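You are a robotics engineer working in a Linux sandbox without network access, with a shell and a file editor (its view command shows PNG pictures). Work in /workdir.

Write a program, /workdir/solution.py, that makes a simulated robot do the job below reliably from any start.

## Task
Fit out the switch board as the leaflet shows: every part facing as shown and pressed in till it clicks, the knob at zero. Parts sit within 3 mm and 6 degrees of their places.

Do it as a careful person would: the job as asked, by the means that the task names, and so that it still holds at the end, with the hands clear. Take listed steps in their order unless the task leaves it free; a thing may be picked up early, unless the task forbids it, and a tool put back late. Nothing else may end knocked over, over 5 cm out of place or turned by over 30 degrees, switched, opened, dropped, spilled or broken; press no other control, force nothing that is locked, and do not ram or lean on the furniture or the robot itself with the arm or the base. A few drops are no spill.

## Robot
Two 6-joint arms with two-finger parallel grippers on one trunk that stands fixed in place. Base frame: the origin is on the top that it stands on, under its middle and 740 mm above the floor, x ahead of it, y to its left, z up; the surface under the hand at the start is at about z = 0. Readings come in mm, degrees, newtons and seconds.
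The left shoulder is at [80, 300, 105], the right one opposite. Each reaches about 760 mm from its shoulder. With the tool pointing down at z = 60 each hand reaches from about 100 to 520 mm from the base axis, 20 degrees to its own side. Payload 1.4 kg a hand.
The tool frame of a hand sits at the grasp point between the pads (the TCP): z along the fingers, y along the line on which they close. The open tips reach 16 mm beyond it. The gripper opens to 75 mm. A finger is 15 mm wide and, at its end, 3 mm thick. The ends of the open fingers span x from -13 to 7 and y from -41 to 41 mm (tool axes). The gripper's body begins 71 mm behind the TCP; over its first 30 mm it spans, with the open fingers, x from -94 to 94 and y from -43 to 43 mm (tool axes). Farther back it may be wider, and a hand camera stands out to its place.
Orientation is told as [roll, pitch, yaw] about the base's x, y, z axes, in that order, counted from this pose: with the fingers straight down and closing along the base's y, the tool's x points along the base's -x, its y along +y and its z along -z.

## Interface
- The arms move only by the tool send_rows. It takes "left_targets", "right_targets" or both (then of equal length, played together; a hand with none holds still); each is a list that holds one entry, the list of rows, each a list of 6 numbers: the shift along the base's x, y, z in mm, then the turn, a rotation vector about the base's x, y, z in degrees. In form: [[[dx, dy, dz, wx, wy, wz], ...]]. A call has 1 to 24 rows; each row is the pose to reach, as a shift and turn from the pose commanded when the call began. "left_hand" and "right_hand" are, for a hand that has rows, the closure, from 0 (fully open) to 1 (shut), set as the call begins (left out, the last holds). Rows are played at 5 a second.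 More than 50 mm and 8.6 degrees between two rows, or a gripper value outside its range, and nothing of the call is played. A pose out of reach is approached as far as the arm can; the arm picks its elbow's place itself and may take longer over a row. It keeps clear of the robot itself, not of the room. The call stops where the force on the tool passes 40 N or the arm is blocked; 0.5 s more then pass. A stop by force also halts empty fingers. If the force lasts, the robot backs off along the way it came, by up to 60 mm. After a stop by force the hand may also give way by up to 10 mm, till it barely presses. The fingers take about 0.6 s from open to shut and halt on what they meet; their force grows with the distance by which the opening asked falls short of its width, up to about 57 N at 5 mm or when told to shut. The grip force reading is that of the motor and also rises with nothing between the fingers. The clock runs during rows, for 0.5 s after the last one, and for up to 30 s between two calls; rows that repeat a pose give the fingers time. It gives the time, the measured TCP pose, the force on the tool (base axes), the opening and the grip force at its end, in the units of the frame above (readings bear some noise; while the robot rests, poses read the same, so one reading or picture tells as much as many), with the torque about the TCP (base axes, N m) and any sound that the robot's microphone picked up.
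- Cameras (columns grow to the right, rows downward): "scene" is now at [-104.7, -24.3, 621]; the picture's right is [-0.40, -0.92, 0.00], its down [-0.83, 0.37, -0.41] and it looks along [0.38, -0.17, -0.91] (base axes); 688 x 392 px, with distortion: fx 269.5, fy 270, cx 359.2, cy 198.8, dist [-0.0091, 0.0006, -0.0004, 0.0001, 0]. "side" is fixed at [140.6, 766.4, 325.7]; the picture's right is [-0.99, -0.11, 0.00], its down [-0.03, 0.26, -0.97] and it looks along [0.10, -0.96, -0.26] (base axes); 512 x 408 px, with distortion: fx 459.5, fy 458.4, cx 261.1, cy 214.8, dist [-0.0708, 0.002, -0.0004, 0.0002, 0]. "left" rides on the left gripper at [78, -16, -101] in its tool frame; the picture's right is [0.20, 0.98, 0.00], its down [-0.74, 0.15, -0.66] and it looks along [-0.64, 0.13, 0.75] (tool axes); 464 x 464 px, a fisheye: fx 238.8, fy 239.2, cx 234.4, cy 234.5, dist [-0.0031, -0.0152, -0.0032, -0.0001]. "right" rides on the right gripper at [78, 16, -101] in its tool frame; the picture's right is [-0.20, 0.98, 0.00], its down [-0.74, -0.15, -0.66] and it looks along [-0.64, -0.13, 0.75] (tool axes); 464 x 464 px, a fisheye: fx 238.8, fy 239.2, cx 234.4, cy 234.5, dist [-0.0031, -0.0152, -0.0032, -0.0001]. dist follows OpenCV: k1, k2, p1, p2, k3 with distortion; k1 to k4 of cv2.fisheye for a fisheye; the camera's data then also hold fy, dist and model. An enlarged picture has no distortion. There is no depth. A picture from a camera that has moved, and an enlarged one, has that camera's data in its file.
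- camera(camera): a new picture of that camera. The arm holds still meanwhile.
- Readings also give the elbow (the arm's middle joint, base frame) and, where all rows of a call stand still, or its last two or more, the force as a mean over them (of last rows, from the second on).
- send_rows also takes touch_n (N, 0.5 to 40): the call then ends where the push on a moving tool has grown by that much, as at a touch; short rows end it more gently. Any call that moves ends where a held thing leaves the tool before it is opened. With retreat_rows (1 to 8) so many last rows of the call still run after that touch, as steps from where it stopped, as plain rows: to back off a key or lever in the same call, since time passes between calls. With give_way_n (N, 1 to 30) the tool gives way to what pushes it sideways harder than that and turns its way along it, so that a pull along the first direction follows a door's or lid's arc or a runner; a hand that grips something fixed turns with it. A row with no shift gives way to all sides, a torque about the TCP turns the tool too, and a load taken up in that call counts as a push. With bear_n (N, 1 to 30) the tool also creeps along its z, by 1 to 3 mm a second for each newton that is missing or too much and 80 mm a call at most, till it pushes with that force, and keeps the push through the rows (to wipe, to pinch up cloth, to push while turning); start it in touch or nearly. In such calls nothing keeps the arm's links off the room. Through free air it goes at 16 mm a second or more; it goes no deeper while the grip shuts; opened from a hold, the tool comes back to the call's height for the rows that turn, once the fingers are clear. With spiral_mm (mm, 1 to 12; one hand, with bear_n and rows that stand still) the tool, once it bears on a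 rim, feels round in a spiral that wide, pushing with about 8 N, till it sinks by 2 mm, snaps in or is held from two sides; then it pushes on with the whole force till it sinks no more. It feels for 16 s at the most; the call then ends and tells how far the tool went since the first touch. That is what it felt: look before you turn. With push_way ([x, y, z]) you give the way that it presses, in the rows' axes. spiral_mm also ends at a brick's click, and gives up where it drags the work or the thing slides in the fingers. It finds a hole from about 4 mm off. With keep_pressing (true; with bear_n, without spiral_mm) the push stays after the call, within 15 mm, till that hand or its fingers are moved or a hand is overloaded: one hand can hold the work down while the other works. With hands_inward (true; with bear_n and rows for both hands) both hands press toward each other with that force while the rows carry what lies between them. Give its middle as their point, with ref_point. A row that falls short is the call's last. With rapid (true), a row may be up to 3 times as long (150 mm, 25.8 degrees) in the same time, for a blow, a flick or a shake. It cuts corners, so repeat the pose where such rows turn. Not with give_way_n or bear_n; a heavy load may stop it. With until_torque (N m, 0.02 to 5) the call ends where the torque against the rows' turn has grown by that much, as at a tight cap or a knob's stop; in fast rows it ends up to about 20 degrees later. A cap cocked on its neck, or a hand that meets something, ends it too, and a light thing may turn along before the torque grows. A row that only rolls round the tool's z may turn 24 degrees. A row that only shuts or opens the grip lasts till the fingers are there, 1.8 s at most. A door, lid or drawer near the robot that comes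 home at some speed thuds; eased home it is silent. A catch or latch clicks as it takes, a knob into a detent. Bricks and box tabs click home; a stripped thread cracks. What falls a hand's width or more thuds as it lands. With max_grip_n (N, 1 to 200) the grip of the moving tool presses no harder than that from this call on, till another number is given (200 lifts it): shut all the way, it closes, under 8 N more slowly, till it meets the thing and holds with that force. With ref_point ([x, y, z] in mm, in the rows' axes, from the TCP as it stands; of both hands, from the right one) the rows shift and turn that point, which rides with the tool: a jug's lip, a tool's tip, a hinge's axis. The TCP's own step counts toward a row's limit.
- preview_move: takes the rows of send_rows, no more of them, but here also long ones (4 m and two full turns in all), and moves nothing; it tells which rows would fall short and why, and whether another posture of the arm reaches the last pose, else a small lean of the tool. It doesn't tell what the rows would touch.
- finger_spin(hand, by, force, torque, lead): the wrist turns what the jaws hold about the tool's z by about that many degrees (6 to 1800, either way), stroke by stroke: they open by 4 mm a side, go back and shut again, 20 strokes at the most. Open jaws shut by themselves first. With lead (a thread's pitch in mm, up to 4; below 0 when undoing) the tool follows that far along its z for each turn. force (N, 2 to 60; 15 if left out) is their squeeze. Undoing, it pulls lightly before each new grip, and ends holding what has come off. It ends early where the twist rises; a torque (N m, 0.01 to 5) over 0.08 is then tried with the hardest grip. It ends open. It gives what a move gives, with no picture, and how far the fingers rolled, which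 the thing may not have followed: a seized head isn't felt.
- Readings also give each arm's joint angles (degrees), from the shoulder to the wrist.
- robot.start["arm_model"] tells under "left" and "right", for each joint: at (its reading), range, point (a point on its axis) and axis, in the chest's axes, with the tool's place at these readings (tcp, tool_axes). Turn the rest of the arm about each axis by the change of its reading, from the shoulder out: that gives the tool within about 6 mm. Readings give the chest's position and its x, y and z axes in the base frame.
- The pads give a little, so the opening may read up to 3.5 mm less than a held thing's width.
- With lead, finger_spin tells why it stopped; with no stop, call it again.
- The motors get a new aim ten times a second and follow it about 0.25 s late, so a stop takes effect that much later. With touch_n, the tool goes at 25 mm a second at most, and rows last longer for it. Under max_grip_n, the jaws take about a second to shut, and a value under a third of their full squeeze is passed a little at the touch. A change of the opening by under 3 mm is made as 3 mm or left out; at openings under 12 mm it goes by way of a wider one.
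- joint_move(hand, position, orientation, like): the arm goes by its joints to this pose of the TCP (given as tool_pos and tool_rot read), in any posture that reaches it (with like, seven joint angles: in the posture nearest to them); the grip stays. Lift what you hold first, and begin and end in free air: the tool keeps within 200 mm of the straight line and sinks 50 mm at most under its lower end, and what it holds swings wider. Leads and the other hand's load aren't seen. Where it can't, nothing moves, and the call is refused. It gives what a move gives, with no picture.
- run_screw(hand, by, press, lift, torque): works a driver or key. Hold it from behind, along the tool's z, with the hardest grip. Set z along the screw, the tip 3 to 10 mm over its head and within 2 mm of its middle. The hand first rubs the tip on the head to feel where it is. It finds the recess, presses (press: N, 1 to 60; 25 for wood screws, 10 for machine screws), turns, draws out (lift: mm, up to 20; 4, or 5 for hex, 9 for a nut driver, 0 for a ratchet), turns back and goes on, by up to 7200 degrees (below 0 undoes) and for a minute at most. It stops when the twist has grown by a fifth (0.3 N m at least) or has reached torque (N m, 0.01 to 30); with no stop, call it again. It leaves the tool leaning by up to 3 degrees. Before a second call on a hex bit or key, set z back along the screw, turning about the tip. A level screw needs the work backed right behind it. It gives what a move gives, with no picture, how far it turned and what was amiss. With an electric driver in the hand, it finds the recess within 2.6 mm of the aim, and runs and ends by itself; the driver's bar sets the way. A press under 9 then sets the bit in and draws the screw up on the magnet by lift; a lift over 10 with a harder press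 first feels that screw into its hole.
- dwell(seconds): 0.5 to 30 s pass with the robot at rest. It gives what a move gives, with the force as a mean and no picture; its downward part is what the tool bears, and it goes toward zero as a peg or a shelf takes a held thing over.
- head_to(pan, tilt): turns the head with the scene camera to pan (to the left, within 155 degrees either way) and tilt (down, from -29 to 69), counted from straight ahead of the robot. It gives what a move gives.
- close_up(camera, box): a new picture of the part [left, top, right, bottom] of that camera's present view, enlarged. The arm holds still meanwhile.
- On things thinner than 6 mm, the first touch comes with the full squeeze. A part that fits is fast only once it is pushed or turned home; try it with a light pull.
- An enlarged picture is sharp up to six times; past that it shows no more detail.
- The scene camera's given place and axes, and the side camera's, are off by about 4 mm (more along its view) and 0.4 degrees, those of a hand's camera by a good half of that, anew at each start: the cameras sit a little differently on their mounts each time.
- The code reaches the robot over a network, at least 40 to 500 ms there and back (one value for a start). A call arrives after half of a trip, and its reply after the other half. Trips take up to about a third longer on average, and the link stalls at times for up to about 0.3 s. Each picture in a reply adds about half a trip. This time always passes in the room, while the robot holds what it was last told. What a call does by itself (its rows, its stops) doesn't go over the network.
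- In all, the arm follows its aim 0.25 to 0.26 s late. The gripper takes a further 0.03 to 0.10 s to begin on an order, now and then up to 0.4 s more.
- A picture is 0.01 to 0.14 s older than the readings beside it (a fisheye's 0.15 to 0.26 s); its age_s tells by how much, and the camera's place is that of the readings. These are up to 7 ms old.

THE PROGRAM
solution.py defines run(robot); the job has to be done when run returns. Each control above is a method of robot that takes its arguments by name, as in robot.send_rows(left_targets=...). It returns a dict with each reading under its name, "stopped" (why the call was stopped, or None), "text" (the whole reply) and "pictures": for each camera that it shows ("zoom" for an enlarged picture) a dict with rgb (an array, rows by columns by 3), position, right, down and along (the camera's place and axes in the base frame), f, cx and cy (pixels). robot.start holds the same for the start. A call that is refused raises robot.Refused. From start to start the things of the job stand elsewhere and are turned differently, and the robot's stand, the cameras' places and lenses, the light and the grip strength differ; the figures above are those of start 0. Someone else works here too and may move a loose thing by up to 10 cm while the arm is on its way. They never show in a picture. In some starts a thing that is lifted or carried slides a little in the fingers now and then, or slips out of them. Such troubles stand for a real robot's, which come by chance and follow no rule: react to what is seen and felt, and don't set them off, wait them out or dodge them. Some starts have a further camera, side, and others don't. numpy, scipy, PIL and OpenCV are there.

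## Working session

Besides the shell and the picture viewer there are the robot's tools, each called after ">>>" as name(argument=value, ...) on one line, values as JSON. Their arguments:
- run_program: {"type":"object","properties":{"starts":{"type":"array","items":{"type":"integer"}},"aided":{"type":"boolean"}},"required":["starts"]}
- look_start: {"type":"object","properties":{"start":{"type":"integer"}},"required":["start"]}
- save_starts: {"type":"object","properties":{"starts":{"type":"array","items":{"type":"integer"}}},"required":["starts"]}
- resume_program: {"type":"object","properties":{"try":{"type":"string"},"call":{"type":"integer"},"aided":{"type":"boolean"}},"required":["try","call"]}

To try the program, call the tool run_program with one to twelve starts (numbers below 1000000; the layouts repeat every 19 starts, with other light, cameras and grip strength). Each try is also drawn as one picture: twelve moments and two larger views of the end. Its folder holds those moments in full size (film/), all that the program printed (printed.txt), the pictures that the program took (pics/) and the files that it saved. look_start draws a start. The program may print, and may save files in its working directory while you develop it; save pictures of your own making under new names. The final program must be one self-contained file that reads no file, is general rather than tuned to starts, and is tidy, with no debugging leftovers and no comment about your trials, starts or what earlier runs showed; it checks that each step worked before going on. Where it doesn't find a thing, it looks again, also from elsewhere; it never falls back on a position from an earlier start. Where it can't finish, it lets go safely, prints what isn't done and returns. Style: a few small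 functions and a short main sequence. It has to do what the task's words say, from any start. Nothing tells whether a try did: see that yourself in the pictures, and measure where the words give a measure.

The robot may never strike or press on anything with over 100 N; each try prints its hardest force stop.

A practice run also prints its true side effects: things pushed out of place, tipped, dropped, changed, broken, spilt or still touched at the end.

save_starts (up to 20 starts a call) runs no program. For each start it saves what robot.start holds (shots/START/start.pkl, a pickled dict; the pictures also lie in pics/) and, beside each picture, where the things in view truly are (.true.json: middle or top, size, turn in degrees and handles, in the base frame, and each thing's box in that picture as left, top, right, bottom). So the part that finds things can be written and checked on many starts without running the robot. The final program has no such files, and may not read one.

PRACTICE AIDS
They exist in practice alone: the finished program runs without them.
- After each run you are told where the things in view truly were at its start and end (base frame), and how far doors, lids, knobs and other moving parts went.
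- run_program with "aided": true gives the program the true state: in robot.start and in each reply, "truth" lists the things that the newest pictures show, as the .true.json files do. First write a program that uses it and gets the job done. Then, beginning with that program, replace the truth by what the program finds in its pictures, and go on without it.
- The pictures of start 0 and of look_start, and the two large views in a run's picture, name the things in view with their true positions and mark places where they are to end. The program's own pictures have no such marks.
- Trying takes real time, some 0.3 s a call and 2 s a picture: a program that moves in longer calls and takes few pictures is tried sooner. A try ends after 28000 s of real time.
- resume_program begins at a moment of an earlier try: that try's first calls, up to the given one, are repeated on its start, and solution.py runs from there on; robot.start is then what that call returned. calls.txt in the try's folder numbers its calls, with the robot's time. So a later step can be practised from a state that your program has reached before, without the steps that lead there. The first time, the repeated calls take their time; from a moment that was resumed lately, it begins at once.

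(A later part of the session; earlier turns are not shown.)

View /workdir/runs/002_start0/pics/001_zoom.png

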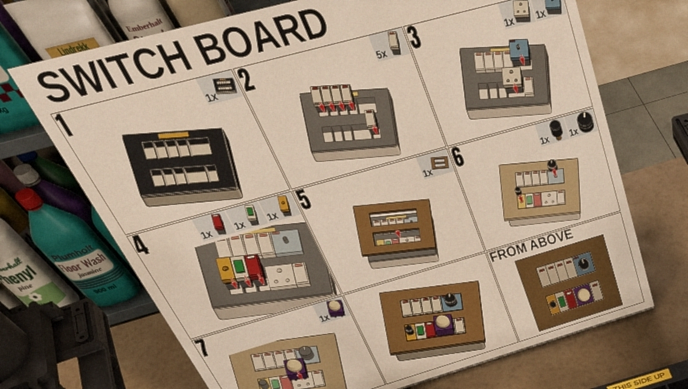

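View /workdir/runs/002_start0/pics/003_scene.png

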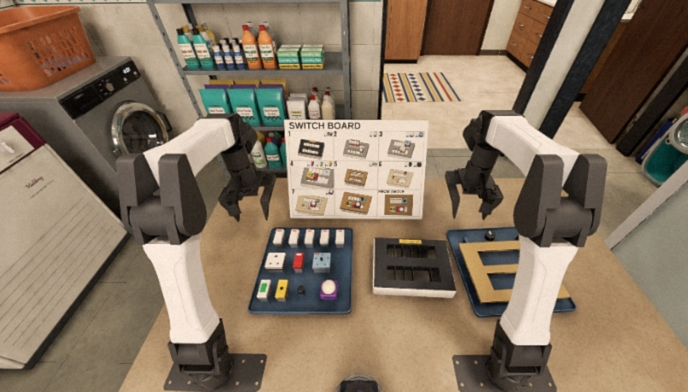

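View /workdir/runs/002_start0/film.png

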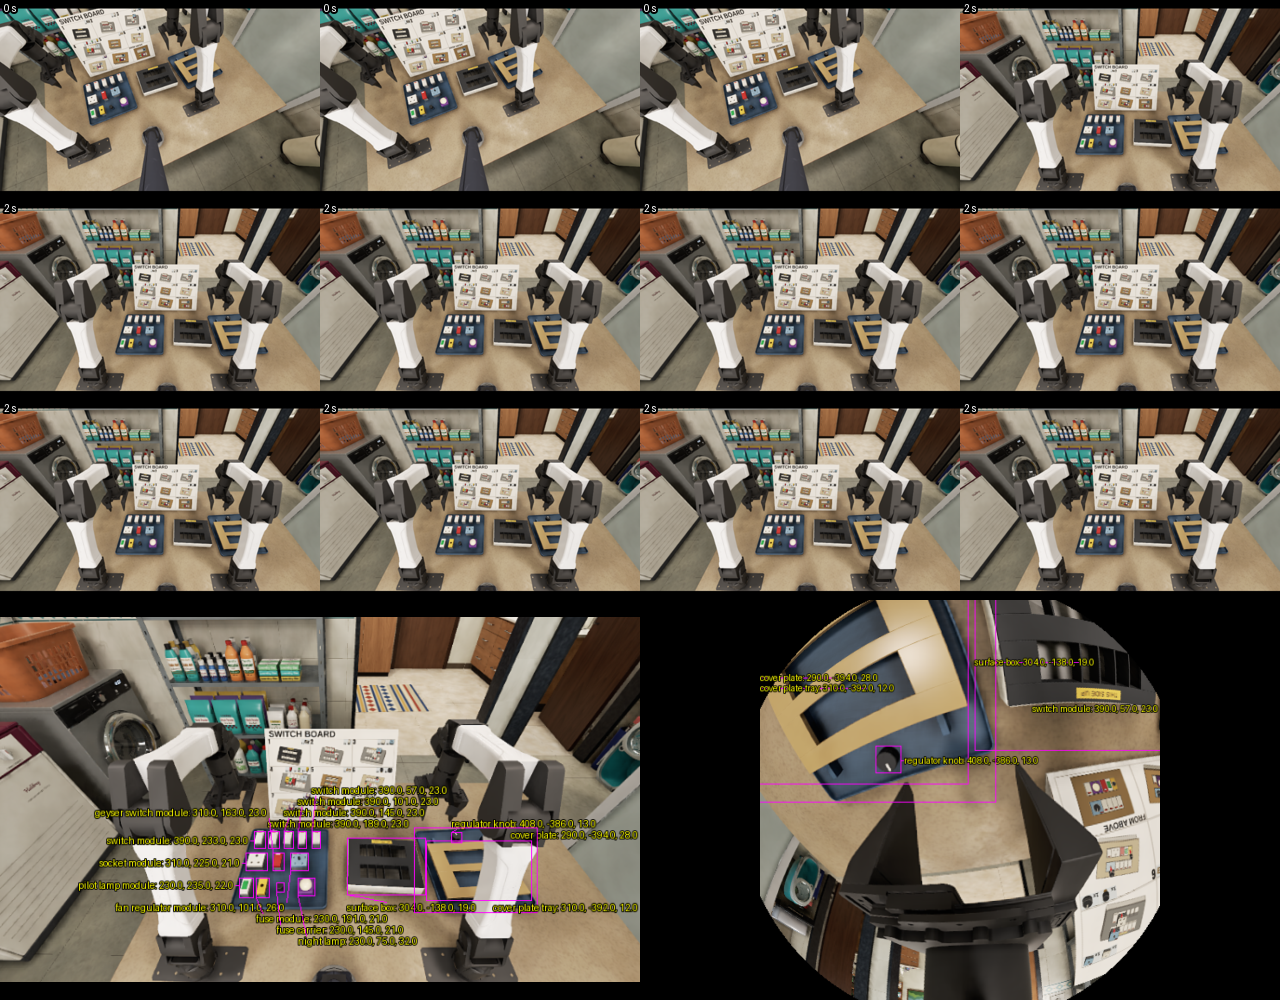

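```bash
cd /workdir; cat > /tmp/a.py <<'EOF'
import json,pickle,numpy as np
from PIL import Image
ims=[]
for s in range(19):
    st=pickle.load(open(f'shots/{s}/start.pkl','rb'))
    t=json.load(open(f'shots/{s}/pics/000_scene.true.json'))['things']
    print(s, st['left_tool_pos'], st['right_tool_pos'], st['head pan, tilt'], list(st['pictures']), st['pictures']['scene']['position'], st['chest position'])
    for o in t: print('    ',o['name'][:14].ljust(14),o['centre'],o['yaw'],o['size'] if s==1 else '')
    ims.append(st['pictures']['scene']['rgb'])
print([i.shape for i in ims])
W=np.zeros((392*5,688*4,3),np.uint8)
for i,im in enumerate(ims):
    h,w=im.shape[:2]
    W[i//4*392:i//4*392+min(h,392),i%4*688:i%4*688+min(w,688)]=im[:392,:688]
Image.fromarray(W).resize((2064,1470)).save('pics/all_scene.png')
EOF
python3 /tmp/a.py
```

```text
0 [398.0, 293.1, 112.0] [398.4, -293.1, 121.0] [-23.8, 65.7] ['scene', 'right', 'left', 'side'] [-104.7  -24.3  621. ] [-0.1, -0.0, 104.9]
     surface box    [304.0, -138.0, 19.0] -93.0 
     switch module  [390.0, 233.0, 23.0] -90.0 
     switch module  [390.0, 189.0, 23.0] -90.0 
     switch module  [390.0, 145.0, 23.0] -90.0 
     switch module  [390.0, 101.0, 23.0] -90.0 
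     switch module  [390.0, 57.0, 23.0] -90.0 
     fan regulator  [310.0, 101.0, 26.0] -90.0 
     socket module  [310.0, 225.0, 21.0] -90.0 
     fuse module    [230.0, 191.0, 21.0] -90.0 
     pilot lamp mod [230.0, 235.0, 22.0] -90.0 
     geyser switch  [310.0, 163.0, 23.0] -90.0 
     cover plate    [290.0, -394.0, 28.0] -86.0 
     regulator knob [408.0, -386.0, 13.0] -86.0 
     fuse carrier   [230.0, 145.0, 21.0] -90.0 
     night lamp     [230.0, 75.0, 32.0] -90.0 
     cover plate tr [310.0, -392.0, 12.0] -86.0 
1 [398.5, 292.8, 112.5] [398.4, -293.3, 121.9] [6.6, 57.9] ['scene', 'right', 'left', 'side'] [-90.8   8.  630. ] [0.2, -0.1, 105.1]
     surface box    [340.0, -20.0, 19.0] -90.0 [204.0, 154.0, 38.0]
     switch module  [440.0, 333.0, 23.0] -90.0 [22.0, 44.0, 38.0]
     switch module  [440.0, 289.0, 23.0] -90.0 [22.0, 44.0, 38.0]
     switch module  [440.0, 245.0, 23.0] -90.0 [22.0, 44.0, 38.0]
     switch module  [440.0, 201.0, 23.0] -90.0 [22.0, 44.0, 38.0]
     switch module  [440.0, 157.0, 23.0] -90.0 [22.0, 44.0, 38.0]
     fan regulator  [360.0, 201.0, 26.0] -90.0 [44.0, 44.0, 43.0]
     socket module  [360.0, 325.0, 21.0] -90.0 [44.0, 44.0, 33.0]
     fuse module    [280.0, 291.0, 21.0] -90.0 [22.0, 44.0, 33.0]
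     pilot lamp mod [280.0, 335.0, 22.0] -90.0 [22.0, 44.0, 36.0]
     geyser switch  [360.0, 263.0, 23.0] -90.0 [22.0, 44.0, 38.0]
     cover plate    [363.0, -264.0, 28.0] -90.0 [220.0, 170.0, 8.0]
     regulator knob [481.0, -265.0, 13.0] -90.0 [27.0, 27.0, 17.0]
     fuse carrier   [280.0, 245.0, 21.0] -90.0 [17.0, 17.0, 30.0]
     night lamp     [280.0, 175.0, 32.0] -90.0 [40.0, 42.0, 51.0]
     cover plate tr [383.0, -264.0, 12.0] -90.0 [250.0, 260.0, 24.0]
2 [306.7, 293.5, 133.7] [398.0, -292.9, 121.2] [9.0, 58.9] ['scene', 'right', 'left', 'side'] [-92.3  10.7 628.8] [-0.1, -0.0, 105.0]
     surface box    [385.0, -76.0, 19.0] -49.0 
     switch module  [182.0, 228.0, 23.0] -45.0 
     switch module  [213.0, 197.0, 23.0] -45.0 
     switch module  [244.0, 166.0, 23.0] -45.0 
     switch module  [275.0, 135.0, 23.0] -45.0 
     switch module  [306.0, 104.0, 23.0] -45.0 
     fan regulator  [218.0, 78.0, 26.0] -45.0 
     socket module  [131.0, 166.0, 21.0] -45.0 
     fuse module    [98.0, 86.0, 21.0] -45.0 
     pilot lamp mod [67.0, 117.0, 22.0] -45.0 
     geyser switch  [175.0, 122.0, 23.0] -45.0 
     cover plate    [568.0, -304.0, 28.0] -39.0 
     regulator knob [643.0, -213.0, 13.0] -39.0 
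     fuse carrier   [131.0, 53.0, 21.0] -45.0 
     night lamp     [180.0, 4.0, 32.0] -45.0 
     cover plate tr [580.0, -289.0, 12.0] -39.0 
3 [398.1, 292.8, 104.3] [398.3, -292.9, 121.6] [-6.6, 59.1] ['scene', 'right', 'left', 'side'] [-92.2  -7.8 628.5] [-0.2, -0.2, 105.0]
     surface box    [356.0, 5.0, 19.0] -90.0 
     switch module  [440.0, 383.0, 23.0] -90.0 
     switch module  [440.0, 339.0, 23.0] -90.0 
     switch module  [440.0, 295.0, 23.0] -90.0 
     switch module  [440.0, 251.0, 23.0] -90.0 
     switch module  [440.0, 207.0, 23.0] -90.0 
     fan regulator  [360.0, 251.0, 26.0] -90.0 
     socket module  [360.0, 375.0, 21.0] -90.0 
     fuse module    [280.0, 341.0, 21.0] -90.0 
     pilot lamp mod [280.0, 385.0, 22.0] -90.0 
     geyser switch  [360.0, 313.0, 23.0] -90.0 
     cover plate    [342.0, -269.0, 28.0] -91.0 
     regulator knob [460.0, -271.0, 13.0] -91.0 
     fuse carrier   [280.0, 295.0, 21.0] -90.0 
     night lamp     [280.0, 225.0, 32.0] -90.0 
     module tray    [360.0, 295.0, 11.0] -90.0 
4 [397.6, 293.3, 112.7] [398.6, -293.1, 121.5] [12.0, 47.6] ['scene', 'right', 'left', 'side'] [-81.8  16.6 643.4] [-0.0, -0.1, 105.2]
     surface box    [290.0, 30.0, 19.0] -90.0 
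     switch module  [390.0, 383.0, 23.0] -90.0 
     switch module  [390.0, 339.0, 23.0] -90.0 
     switch module  [390.0, 295.0, 23.0] -90.0 
     switch module  [390.0, 251.0, 23.0] -90.0 
     switch module  [390.0, 207.0, 23.0] -90.0 
     fan regulator  [310.0, 251.0, 26.0] -90.0 
     socket module  [310.0, 375.0, 21.0] -90.0 
     fuse module    [230.0, 341.0, 21.0] -90.0 
     pilot lamp mod [230.0, 385.0, 22.0] -90.0 
     geyser switch  [310.0, 313.0, 23.0] -90.0 
     cover plate    [302.0, -239.0, 28.0] -97.0 
     regulator knob [419.0, -254.0, 13.0] -97.0 
     fuse carrier   [230.0, 295.0, 21.0] -90.0 
     night lamp     [230.0, 225.0, 32.0] -90.0 
     module tray    [310.0, 295.0, 11.0] -90.0 
5 [398.1, 293.8, 111.9] [398.6, -293.3, 120.5] [-13.3, 59.1] ['scene', 'right', 'left', 'side'] [-93.6 -15.7 628.5] [0.1, 0.1, 105.1]
     surface box    [311.0, -135.0, 19.0] -91.0 
     switch module  [390.0, 233.0, 23.0] -90.0 
     switch module  [390.0, 189.0, 23.0] -90.0 
     switch module  [390.0, 145.0, 23.0] -90.0 
     switch module  [390.0, 101.0, 23.0] -90.0 
     switch module  [390.0, 57.0, 23.0] -90.0 
     fan regulator  [310.0, 101.0, 26.0] -90.0 
     socket module  [310.0, 225.0, 21.0] -90.0 
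     fuse module    [230.0, 191.0, 21.0] -90.0 
     pilot lamp mod [230.0, 235.0, 22.0] -90.0 
     geyser switch  [310.0, 163.0, 23.0] -90.0 
     cover plate    [278.0, -397.0, 28.0] -100.0 
     regulator knob [395.0, -418.0, 13.0] -100.0 
     fuse carrier   [230.0, 145.0, 21.0] -90.0 
     night lamp     [230.0, 75.0, 32.0] -90.0 
     cover plate tr [298.0, -401.0, 12.0] -100.0 
6 [397.3, 293.2, 115.2] [397.8, -293.9, 121.9] [-3.2, 47.7] ['scene', 'right', 'left', 'side'] [-80.3  -4.4 643.4] [-0.0, 0.1, 104.9]
     surface box    [374.0, -118.0, 19.0] -89.0 
     switch module  [445.0, 235.0, 23.0] -90.0 
     switch module  [445.0, 191.0, 23.0] -90.0 
     switch module  [445.0, 147.0, 23.0] -90.0 
     switch module  [445.0, 103.0, 23.0] -90.0 
     switch module  [445.0, 59.0, 23.0] -90.0 
     fan regulator  [365.0, 103.0, 26.0] -90.0 
     socket module  [365.0, 227.0, 21.0] -90.0 
     fuse module    [285.0, 193.0, 21.0] -90.0 
     pilot lamp mod [285.0, 237.0, 22.0] -90.0 
     geyser switch  [365.0, 165.0, 23.0] -90.0 
     cover plate    [325.0, -388.0, 28.0] -85.0 
     regulator knob [443.0, -378.0, 13.0] -85.0 
     fuse carrier   [285.0, 147.0, 21.0] -90.0 
     night lamp     [285.0, 77.0, 32.0] -90.0 
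     cover plate tr [345.0, -386.0, 12.0] -85.0 
7 [398.9, 292.8, 112.5] [398.3, -292.8, 121.2] [-1.9, 45.3] ['scene', 'right', 'left', 'side'] [-78.1  -2.8 646.7] [-0.0, 0.1, 105.0]
     surface box    [340.0, -20.0, 19.0] -90.0 
     switch module  [440.0, 333.0, 23.0] -90.0 
     switch module  [440.0, 289.0, 23.0] -90.0 
     switch module  [440.0, 245.0, 23.0] -90.0 
     switch module  [440.0, 201.0, 23.0] -90.0 
     switch module  [440.0, 157.0, 23.0] -90.0 
     fan regulator  [360.0, 201.0, 26.0] -90.0 
     socket module  [360.0, 325.0, 21.0] -90.0 
     fuse module    [280.0, 291.0, 21.0] -90.0 
     pilot lamp mod [280.0, 335.0, 22.0] -90.0 
     geyser switch  [360.0, 263.0, 23.0] -90.0 
     cover plate    [347.0, -334.0, 28.0] -91.0 
     regulator knob [465.0, -335.0, 13.0] -91.0 
     fuse carrier   [280.0, 245.0, 21.0] -90.0 
     night lamp     [280.0, 175.0, 32.0] -90.0 
     module tray    [360.0, 245.0, 11.0] -90.0 
8 [397.4, 292.3, 112.8] [397.9, -293.6, 121.0] [-2.7, 53.8] ['scene', 'right', 'left', 'side'] [-86.   -3.5 635.1] [-0.0, -0.1, 105.1]
     surface box    [396.0, 26.0, 19.0] -93.0 
     switch module  [440.0, 383.0, 23.0] -90.0 
     switch module  [440.0, 339.0, 23.0] -90.0 
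     switch module  [440.0, 295.0, 23.0] -90.0 
     switch module  [440.0, 251.0, 23.0] -90.0 
     switch module  [440.0, 207.0, 23.0] -90.0 
     fan regulator  [360.0, 251.0, 26.0] -90.0 
     socket module  [360.0, 375.0, 21.0] -90.0 
     fuse module    [280.0, 341.0, 21.0] -90.0 
     pilot lamp mod [280.0, 385.0, 22.0] -90.0 
     geyser switch  [360.0, 313.0, 23.0] -90.0 
     cover plate    [335.0, -249.0, 28.0] -106.0 
     regulator knob [449.0, -281.0, 13.0] -106.0 
     fuse carrier   [280.0, 295.0, 21.0] -90.0 
     night lamp     [280.0, 225.0, 32.0] -90.0 
     module tray    [360.0, 295.0, 11.0] -90.0 
9 [397.1, 293.2, 106.2] [398.3, -293.9, 121.3] [-3.1, 57.7] ['scene', 'right', 'left', 'side'] [-90.1  -3.8 630.3] [0.0, -0.1, 105.0]
     surface box    [340.0, 30.0, 19.0] -90.0 
     switch module  [440.0, 383.0, 23.0] -90.0 
     switch module  [440.0, 339.0, 23.0] -90.0 
     switch module  [440.0, 295.0, 23.0] -90.0 
     switch module  [440.0, 251.0, 23.0] -90.0 
     switch module  [440.0, 207.0, 23.0] -90.0 
     fan regulator  [360.0, 251.0, 26.0] -90.0 
     socket module  [360.0, 375.0, 21.0] -90.0 
     fuse module    [280.0, 341.0, 21.0] -90.0 
     pilot lamp mod [280.0, 385.0, 22.0] -90.0 
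     geyser switch  [360.0, 313.0, 23.0] -90.0 
     cover plate    [337.0, -252.0, 28.0] -99.0 
     regulator knob [454.0, -272.0, 13.0] -99.0 
     fuse carrier   [280.0, 295.0, 21.0] -90.0 
     night lamp     [280.0, 225.0, 32.0] -90.0 
     module tray    [360.0, 295.0, 11.0] -90.0 
10 [398.6, 293.6, 112.0] [398.5, -293.2, 121.0] [-21.6, 59.8] ['scene', 'right', 'left', 'side'] [-97.2 -24.9 627.7] [0.1, 0.1, 105.0]
     surface box    [319.0, -191.0, 19.0] -92.0 
     switch module  [390.0, 183.0, 23.0] -90.0 
     switch module  [390.0, 139.0, 23.0] -90.0 
     switch module  [390.0, 95.0, 23.0] -90.0 
     switch module  [390.0, 51.0, 23.0] -90.0 
     switch module  [390.0, 7.0, 23.0] -90.0 
     fan regulator  [310.0, 51.0, 26.0] -90.0 
     socket module  [310.0, 175.0, 21.0] -90.0 
     fuse module    [230.0, 141.0, 21.0] -90.0 
     pilot lamp mod [230.0, 185.0, 22.0] -90.0 
     geyser switch  [310.0, 113.0, 23.0] -90.0 
     cover plate    [288.0, -486.0, 28.0] -84.0 
     regulator knob [406.0, -472.0, 13.0] -84.0 
     fuse carrier   [230.0, 95.0, 21.0] -90.0 
     night lamp     [230.0, 25.0, 32.0] -90.0 
     switch board l [581.0, -178.0, 133.0] -88.0 
11 [398.5, 292.0, 114.0] [398.5, -293.3, 121.2] [-12.5, 54.6] ['scene', 'right', 'left', 'side'] [-88.6 -15.9 634. ] [-0.0, 0.1, 105.1]
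     surface box    [333.0, -3.0, 19.0] -93.0 
     switch module  [390.0, 333.0, 23.0] -90.0 
     switch module  [390.0, 289.0, 23.0] -90.0 
     switch module  [390.0, 245.0, 23.0] -90.0 
     switch module  [390.0, 201.0, 23.0] -90.0 
     switch module  [390.0, 157.0, 23.0] -90.0 
     fan regulator  [310.0, 201.0, 26.0] -90.0 
     socket module  [310.0, 325.0, 21.0] -90.0 
     fuse module    [230.0, 291.0, 21.0] -90.0 
     pilot lamp mod [230.0, 335.0, 22.0] -90.0 
     geyser switch  [310.0, 263.0, 23.0] -90.0 
     cover plate    [302.0, -291.0, 28.0] -89.0 
     regulator knob [420.0, -290.0, 13.0] -89.0 
     fuse carrier   [230.0, 245.0, 21.0] -90.0 
     night lamp     [230.0, 175.0, 32.0] -90.0 
     cover plate tr [322.0, -291.0, 12.0] -89.0 
12 [397.0, 293.8, 113.2] [397.5, -293.4, 121.2] [-13.1, 63.7] ['scene', 'right', 'left', 'side'] [-98.8 -14.3 623.3] [-0.0, -0.0, 105.0]
     surface box    [369.0, -48.0, 19.0] -103.0 
     switch module  [449.0, 334.0, 23.0] -91.0 
     switch module  [448.0, 290.0, 23.0] -91.0 
     switch module  [448.0, 246.0, 23.0] -91.0 
     switch module  [447.0, 202.0, 23.0] -91.0 
     switch module  [447.0, 158.0, 23.0] -91.0 
     fan regulator  [367.0, 203.0, 26.0] -91.0 
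     socket module  [369.0, 327.0, 21.0] -91.0 
     fuse module    [288.0, 294.0, 21.0] -91.0 
     pilot lamp mod [289.0, 338.0, 22.0] -91.0 
     geyser switch  [368.0, 265.0, 23.0] -91.0 
     cover plate    [320.0, -321.0, 28.0] -96.0 
     regulator knob [438.0, -333.0, 13.0] -96.0 
     fuse carrier   [288.0, 248.0, 21.0] -91.0 
     night lamp     [287.0, 178.0, 32.0] -91.0 
     module tray    [368.0, 247.0, 11.0] -91.0 
13 [398.4, 293.2, 118.4] [398.6, -293.7, 120.9] [0.0, 65.5] ['scene', 'right', 'left', 'side'] [-99.4   0.  621.4] [0.1, 0.0, 104.9]
     surface box    [340.0, -120.0, 19.0] -90.0 
     switch module  [440.0, 233.0, 23.0] -90.0 
     switch module  [440.0, 189.0, 23.0] -90.0 
     switch module  [440.0, 145.0, 23.0] -90.0 
     switch module  [440.0, 101.0, 23.0] -90.0 
     switch module  [440.0, 57.0, 23.0] -90.0 
     fan regulator  [360.0, 101.0, 26.0] -90.0 
     socket module  [360.0, 225.0, 21.0] -90.0 
     fuse module    [280.0, 191.0, 21.0] -90.0 
     pilot lamp mod [280.0, 235.0, 22.0] -90.0 
     geyser switch  [360.0, 163.0, 23.0] -90.0 
     cover plate    [347.0, -391.0, 28.0] -80.0 
     regulator knob [464.0, -371.0, 13.0] -80.0 
     fuse carrier   [280.0, 145.0, 21.0] -90.0 
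     night lamp     [280.0, 75.0, 32.0] -90.0 
     cover plate tr [367.0, -388.0, 12.0] -80.0 
14 [398.5, 291.9, 114.9] [397.3, -293.4, 122.8] [-18.9, 60.4] ['scene', 'right', 'left', 'side'] [-96.9 -21.7 627. ] [0.0, 0.1, 105.1]
     surface box    [358.0, -37.0, 19.0] -94.0 
     switch module  [440.0, 333.0, 23.0] -90.0 
     switch module  [440.0, 289.0, 23.0] -90.0 
     switch module  [440.0, 245.0, 23.0] -90.0 
     switch module  [440.0, 201.0, 23.0] -90.0 
     switch module  [440.0, 157.0, 23.0] -90.0 
     fan regulator  [360.0, 201.0, 26.0] -90.0 
     socket module  [360.0, 325.0, 21.0] -90.0 
     fuse module    [280.0, 291.0, 21.0] -90.0 
     pilot lamp mod [280.0, 335.0, 22.0] -90.0 
     geyser switch  [360.0, 263.0, 23.0] -90.0 
     cover plate    [323.0, -318.0, 28.0] -78.0 
     regulator knob [439.0, -294.0, 13.0] -78.0 
     fuse carrier   [280.0, 245.0, 21.0] -90.0 
     night lamp     [280.0, 175.0, 32.0] -90.0 
     module tray    [360.0, 245.0, 11.0] -90.0 
15 [398.9, 293.1, 113.1] [399.8, -293.6, 121.3] [-10.7, 64.2] ['scene', 'right', 'left', 'side'] [-98.9 -11.5 622.7] [-0.2, -0.1, 105.1]
     surface box    [349.0, 24.0, 19.0] -93.0 
     switch module  [440.0, 383.0, 23.0] -90.0 
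     switch module  [440.0, 339.0, 23.0] -90.0 
     switch module  [440.0, 295.0, 23.0] -90.0 
     switch module  [440.0, 251.0, 23.0] -90.0 
     switch module  [440.0, 207.0, 23.0] -90.0 
     fan regulator  [360.0, 251.0, 26.0] -90.0 
     socket module  [360.0, 375.0, 21.0] -90.0 
     fuse module    [280.0, 341.0, 21.0] -90.0 
     pilot lamp mod [280.0, 385.0, 22.0] -90.0 
     geyser switch  [360.0, 313.0, 23.0] -90.0 
     cover plate    [325.0, -275.0, 28.0] -122.0 
     regulator knob [425.0, -337.0, 13.0] -122.0 
     fuse carrier   [280.0, 295.0, 21.0] -90.0 
     night lamp     [280.0, 225.0, 32.0] -90.0 
     module tray    [360.0, 295.0, 11.0] -90.0 
16 [397.8, 293.4, 113.5] [398.6, -294.0, 122.4] [-14.1, 56.2] ['scene', 'right', 'left', 'side'] [-90.7 -17.4 632.1] [-0.0, -0.0, 105.2]
     surface box    [342.0, -72.0, 19.0] -91.0 
     switch module  [440.0, 283.0, 23.0] -90.0 
     switch module  [440.0, 239.0, 23.0] -90.0 
     switch module  [440.0, 195.0, 23.0] -90.0 
     switch module  [440.0, 151.0, 23.0] -90.0 
     switch module  [440.0, 107.0, 23.0] -90.0 
     fan regulator  [360.0, 151.0, 26.0] -90.0 
     socket module  [360.0, 275.0, 21.0] -90.0 
     fuse module    [280.0, 241.0, 21.0] -90.0 
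     pilot lamp mod [280.0, 285.0, 22.0] -90.0 
     geyser switch  [360.0, 213.0, 23.0] -90.0 
     cover plate    [351.0, -340.0, 28.0] -85.0 
     regulator knob [469.0, -329.0, 13.0] -85.0 
     fuse carrier   [280.0, 195.0, 21.0] -90.0 
     night lamp     [280.0, 125.0, 32.0] -90.0 
     cover plate tr [371.0, -338.0, 12.0] -85.0 
17 [398.6, 292.1, 112.5] [397.5, -293.4, 121.5] [-4.2, 50.2] ['scene', 'right', 'left', 'side'] [-82.6  -5.6 639.9] [-0.1, -0.1, 105.1]
     surface box    [360.0, -122.0, 19.0] -90.0 
     switch module  [440.0, 233.0, 23.0] -90.0 
     switch module  [440.0, 189.0, 23.0] -90.0 
     switch module  [440.0, 145.0, 23.0] -90.0 
     switch module  [440.0, 101.0, 23.0] -90.0 
     switch module  [440.0, 57.0, 23.0] -90.0 
     fan regulator  [360.0, 101.0, 26.0] -90.0 
     socket module  [360.0, 225.0, 21.0] -90.0 
     fuse module    [280.0, 191.0, 21.0] -90.0 
     pilot lamp mod [280.0, 235.0, 22.0] -90.0 
     geyser switch  [360.0, 163.0, 23.0] -90.0 
     cover plate    [338.0, -424.0, 28.0] -97.0 
     regulator knob [455.0, -437.0, 13.0] -97.0 
     fuse carrier   [280.0, 145.0, 21.0] -90.0 
     night lamp     [280.0, 75.0, 32.0] -90.0 
     cover plate tr [358.0, -426.0, 12.0] -97.0 
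18 [397.9, 293.0, 113.2] [399.3, -293.2, 121.2] [-11.0, 63.8] ['scene', 'right', 'left', 'side'] [-98.4 -12.  623.2] [-0.0, 0.1, 105.0]
     surface box    [381.0, -61.0, 19.0] -84.0 
     switch module  [440.0, 283.0, 23.0] -90.0 
     switch module  [440.0, 239.0, 23.0] -90.0 
     switch module  [440.0, 195.0, 23.0] -90.0 
     switch module  [440.0, 151.0, 23.0] -90.0 
     switch module  [440.0, 107.0, 23.0] -90.0 
     fan regulator  [360.0, 151.0, 26.0] -90.0 
     socket module  [360.0, 275.0, 21.0] -90.0 
     fuse module    [280.0, 241.0, 21.0] -90.0 
     pilot lamp mod [280.0, 285.0, 22.0] -90.0 
     geyser switch  [360.0, 213.0, 23.0] -90.0 
     cover plate    [325.0, -362.0, 28.0] -77.0 
     regulator knob [440.0, -334.0, 13.0] -77.0 
     fuse carrier   [280.0, 195.0, 21.0] -90.0 
     night lamp     [280.0, 125.0, 32.0] -90.0 
     cover plate tr [345.0, -357.0, 12.0] -77.0 
[(392, 688, 3), (392, 688, 3), (392, 688, 3), (392, 688, 3), (392, 688, 3), (392, 688, 3), (392, 688, 3), (392, 688, 3), (392, 688, 3), (392, 688, 3), (392, 688, 3), (392, 688, 3), (392, 688, 3), (392, 688, 3), (392, 688, 3), (392, 688, 3), (392, 688, 3), (392, 688, 3), (392, 688, 3)]
```

View /workdir/pics/all_scene.png

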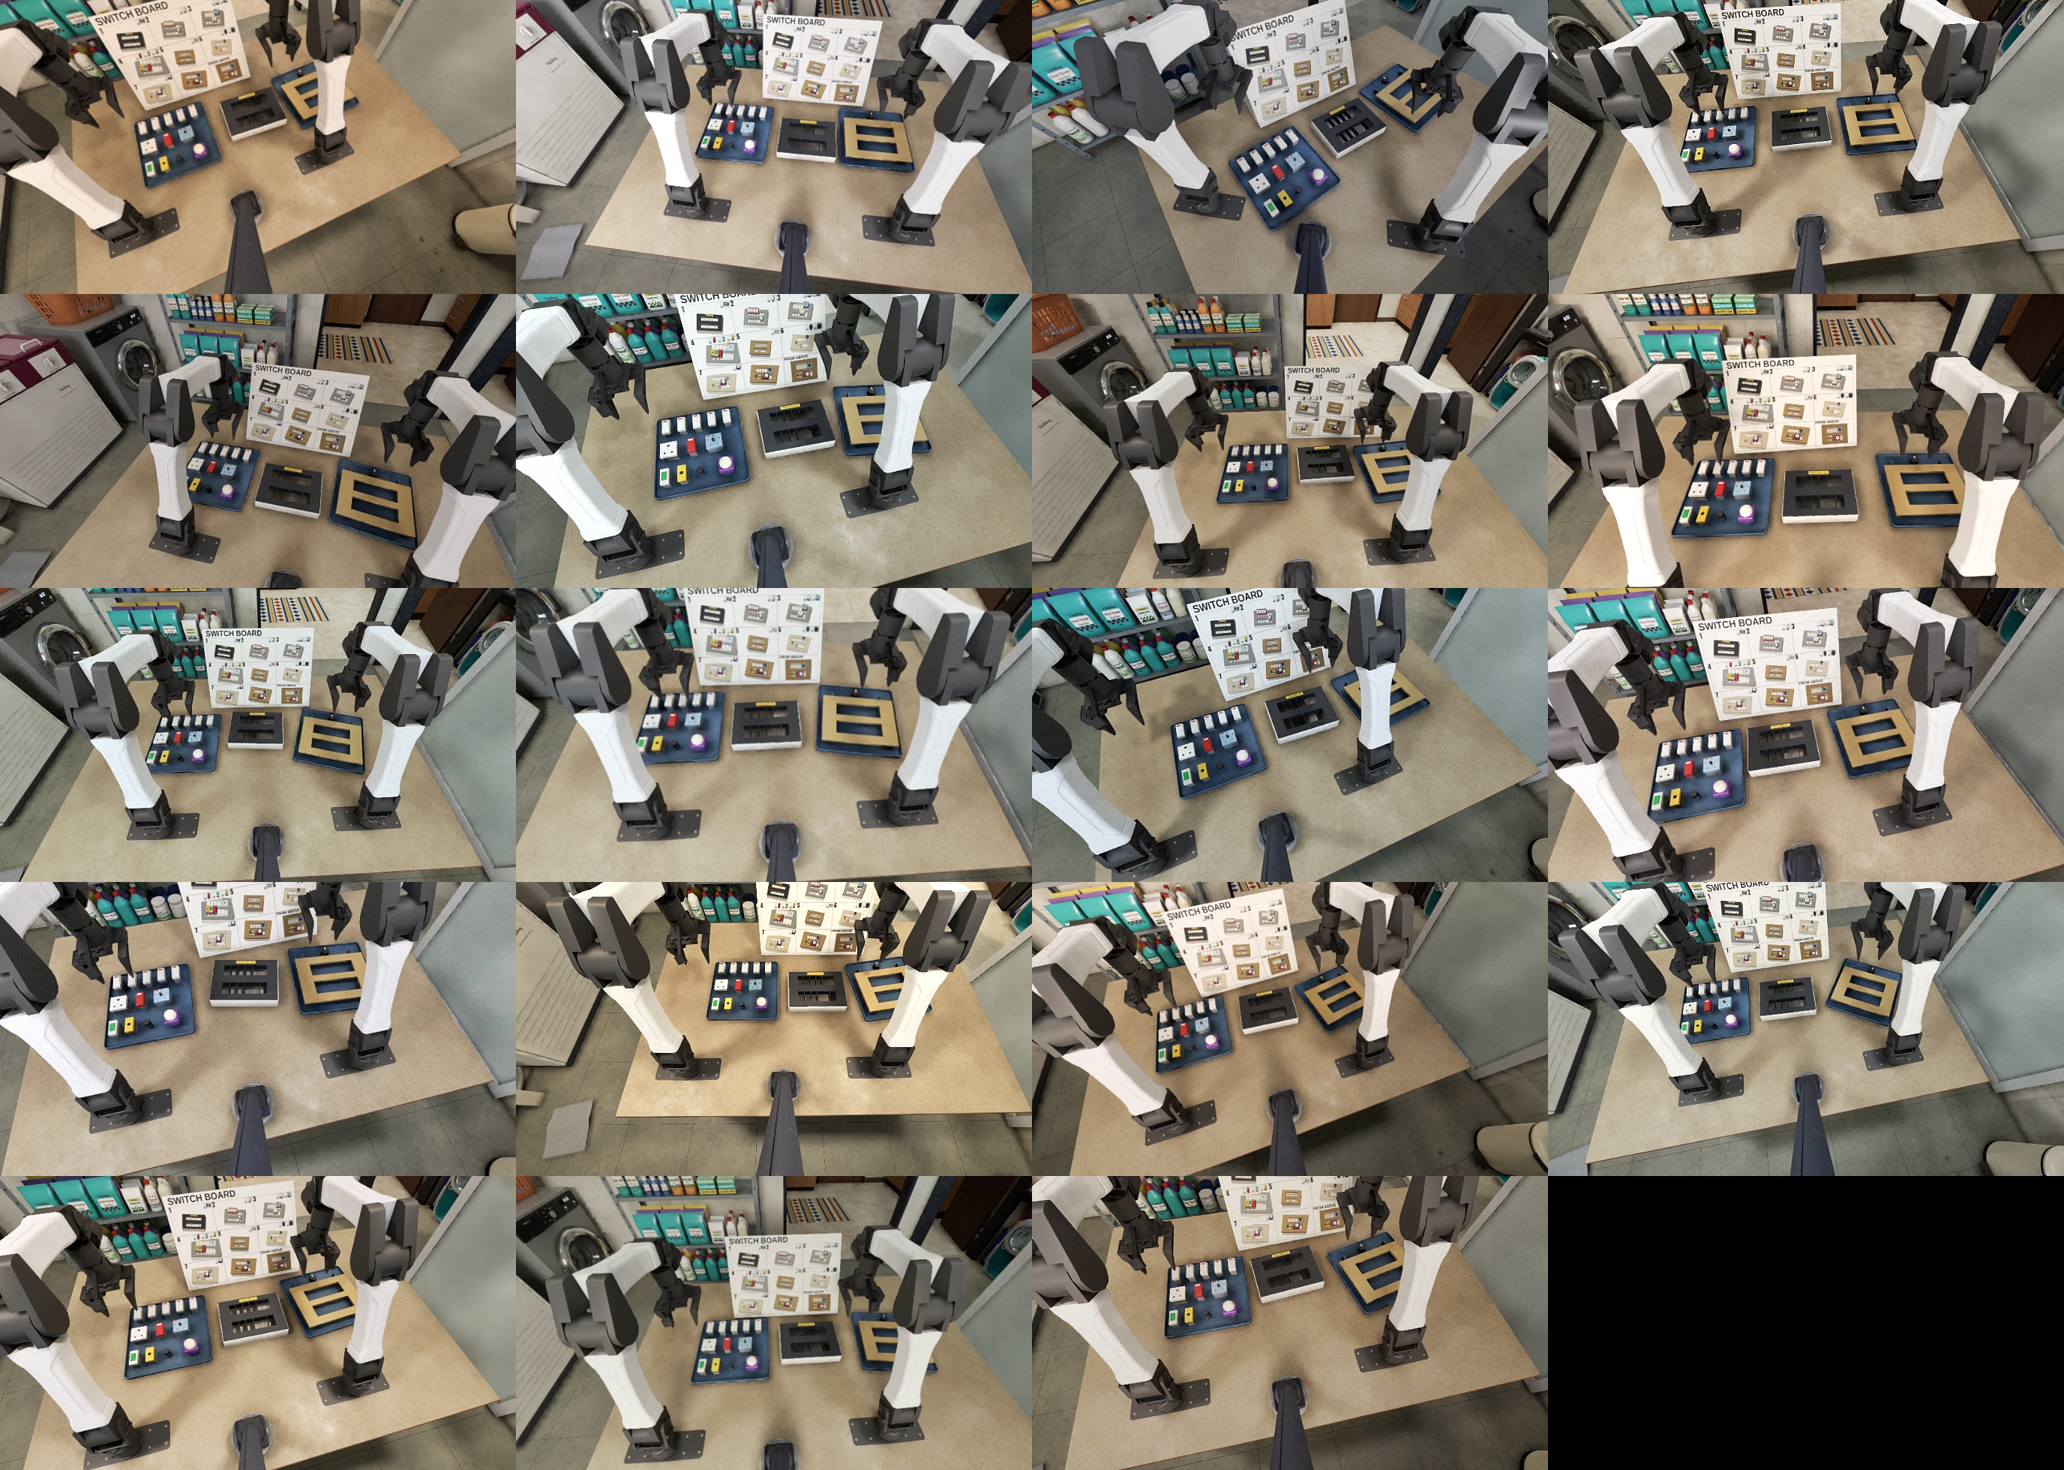

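```bash
cd /workdir; cat > solution.py <<'EOF'
import numpy as np
from PIL import Image
def run(robot):
    r=robot.head_to(pan=0,tilt=45)
    r=robot.camera(camera='scene')
    p=r['pictures']['scene']
    print({k:v for k,v in p.items() if k!='rgb'})
    def proj(P):
        d=np.array(P)-p['position']
        return p['cx']+p['f']*(d@p['right'])/(d@p['along']), p['cy']+p['f']*(d@p['down'])/(d@p['along'])
    print([ (t['name'],t['centre'],t['size'],t['yaw'],t['tilt']) for t in r['truth']])
    for P in ([580,90,190],[580,-10,190],[580,-110,190],[560,90,110],[560,-10,110],[560,-110,110],[530,90,40],[530,-10,40],[530,-110,40],[340,-20,38],[440,245,30],[360,245,30],[280,245,30],[363,-264,28]):
        u,v=proj(P)
        robot.close_up(camera='scene',box=[u-57,v-32,u+57,v+32])
EOF
```

```text
(no output)
```

>>> run_program(starts=[7], aided=true)

```text
start 7: the program ran to its end; ended at 6 s after 16 calls; force stops 0; side effects: none; picture: runs/003_start7/film.png
truly, at the start (base frame, mm): surface box middle [340.0, -20.0, 19.0], turned -90.0 degrees; switch module middle [440.0, 333.0, 23.0], turned -90.0 degrees; switch module middle [440.0, 289.0, 23.0], turned -90.0 degrees; switch module middle [440.0, 245.0, 23.0], turned -90.0 degrees; switch module middle [440.0, 201.0, 23.0], turned -90.0 degrees; switch module middle [440.0, 157.0, 23.0], turned -90.0 degrees; fan regulator module middle [360.0, 201.0, 26.0], turned -90.0 degrees; socket module middle [360.0, 325.0, 21.0], turned -90.0 degrees; fuse module middle [280.0, 291.0, 21.0], turned -90.0 degrees; pilot lamp module middle [280.0, 335.0, 22.0], turned -90.0 degrees; geyser switch module middle [360.0, 263.0, 23.0], turned -90.0 degrees; cover plate middle [347.0, -334.0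, 28.0], turned -91.0 degrees; regulator knob middle [465.0, -335.0, 13.0], turned -91.0 degrees; fuse carrier middle [280.0, 245.0, 21.0], turned -90.0 degrees; night lamp middle [280.0, 175.0, 32.0], turned -90.0 degrees; module tray middle [360.0, 245.0, 11.0], turned -90.0 degrees
truly, at the end (base frame, mm): surface box middle [340.0, -20.0, 19.0], turned -90.0 degrees; switch module middle [440.0, 333.0, 23.0], turned -90.0 degrees; switch module middle [440.0, 289.0, 23.0], turned -90.0 degrees; switch module middle [440.0, 245.0, 23.0], turned -90.0 degrees; switch module middle [440.0, 201.0, 23.0], turned -90.0 degrees; switch module middle [440.0, 157.0, 23.0], turned -90.0 degrees; fan regulator module middle [360.0, 201.0, 26.0], turned -90.0 degrees; socket module middle [360.0, 325.0, 21.0], turned -90.0 degrees; fuse module middle [280.0, 291.0, 21.0], turned -90.0 degrees; pilot lamp module middle [280.0, 335.0, 22.0], turned -90.0 degrees; geyser switch module middle [360.0, 263.0, 23.0], turned -90.0 degrees; cover plate middle [347.0, -334.0, 28.0], turned -91.0 degrees; regulator knob middle [465.0, -335.0, 13.0], turned -91.0 degrees; fuse carrier middle [280.0, 245.0, 21.0], turned -90.0 degrees; night lamp middle [280.0, 175.0, 32.0], turned -90.0 degrees; module tray middle [360.0, 245.0, 11.0], turned -90.0 degrees
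{'position': array([-7.79e+01, -1.00e-01,  6.47e+02]), 'right': array([-0.0011, -1.    ,  0.    ]), 'down': array([-0.7084,  0.0008, -0.7058]), 'along': array([ 0.7058, -0.0008, -0.7084]), 'f': 343.0, 'cx': 359.2, 'cy': 198.8, 'fy': 343.6, 'dist': array([-0.0091,  0.0006, -0.0004,  0.0001,  0.    ]), 'model': 'radial', 'age_s': 0.023}
[('surface box', [340.0, -20.0, 19.0], [204.0, 154.0, 38.0], -90.0, 0), ('switch module', [440.0, 333.0, 23.0], [22.0, 44.0, 38.0], -90.0, 0), ('switch module', [440.0, 289.0, 23.0], [22.0, 44.0, 38.0], -90.0, 0), ('switch module', [440.0, 245.0, 23.0], [22.0, 44.0, 38.0], -90.0, 0), ('switch module', [440.0, 201.0, 23.0], [22.0, 44.0, 38.0], -90.0, 0), ('switch module', [440.0, 157.0, 23.0], [22.0, 44.0, 38.0], -90.0, 0), ('fan regulator module', [360.0, 201.0, 26.0], [44.0, 44.0, 43.0], -90.0, 0), ('socket module', [360.0, 325.0, 21.0], [44.0, 44.0, 33.0], -90.0, 0), ('fuse module', [280.0, 291.0, 21.0], [22.0, 44.0, 33.0], -90.0, 0), ('pilot lamp module', [280.0, 335.0, 22.0], [22.0, 44.0, 36.0], -90.0, 0), ('geyser switch module', [360.0, 263.0, 23.0], [22.0, 44.0, 38.0], -90.0, 0), ('cover plate', [347.0, -334.0, 28.0], [220.0, 170.0, 8.0], -91.0, 0), ('regulator knob', [465.0, -335.0, 13.0], [27.0, 27.0, 17.0], -91.0, 0), ('fuse carrier', [280.0, 245.0, 21.0], [17.0, 17.0, 30.0], -90.0, 0), ('night lamp', [280.0, 175.0, 32.0], [40.0, 42.0, 51.0], -90.0, 0), ('module tray', [360.0, 245.0, 11.0], [250.0, 260.0, 21.0], -90.0, 0)]
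```

```bash
cd /workdir; cat > mont.py <<'EOF'
import sys
from PIL import Image, ImageDraw
def mont(files,out,cols=3,scale=1.0):
    ims=[Image.open(f).convert('RGB') for f in files]
    ims=[i.resize((int(i.width*scale),int(i.height*scale)),Image.LANCZOS) for i in ims]
    w=max(i.width for i in ims);h=max(i.height for i in ims)
    W=Image.new('RGB',(w*cols,h*((len(ims)+cols-1)//cols)))
    for k,i in enumerate(ims):
        ImageDraw.Draw(i).text((3,3),files[k].split('/')[-1][:-4],fill=(255,255,0))
        W.paste(i,(k%cols*w,k//cols*h))
    W.save(out)
if __name__=='__main__':
    mont(sys.argv[4:],sys.argv[1],int(sys.argv[2]),float(sys.argv[3]))
EOF
ls runs/003_start7/pics/*.png; python3 mont.py pics/m1.png 3 1 $(ls runs/003_start7/pics/*zoom.png | head -9);  python3 mont.py pics/m2.png 2 1 $(ls runs/003_start7/pics/*zoom.png | tail -5)
```

```text
runs/003_start7/pics/000_left.png
runs/003_start7/pics/000_right.png
runs/003_start7/pics/000_scene.png
runs/003_start7/pics/000_side.png
runs/003_start7/pics/002_scene.png
runs/003_start7/pics/003_zoom.png
runs/003_start7/pics/004_zoom.png
runs/003_start7/pics/005_zoom.png
runs/003_start7/pics/006_zoom.png
runs/003_start7/pics/007_zoom.png
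runs/003_start7/pics/008_zoom.png
runs/003_start7/pics/009_zoom.png
runs/003_start7/pics/010_zoom.png
runs/003_start7/pics/011_zoom.png
runs/003_start7/pics/012_zoom.png
runs/003_start7/pics/013_zoom.png
runs/003_start7/pics/014_zoom.png
runs/003_start7/pics/015_zoom.png
runs/003_start7/pics/016_zoom.png
```

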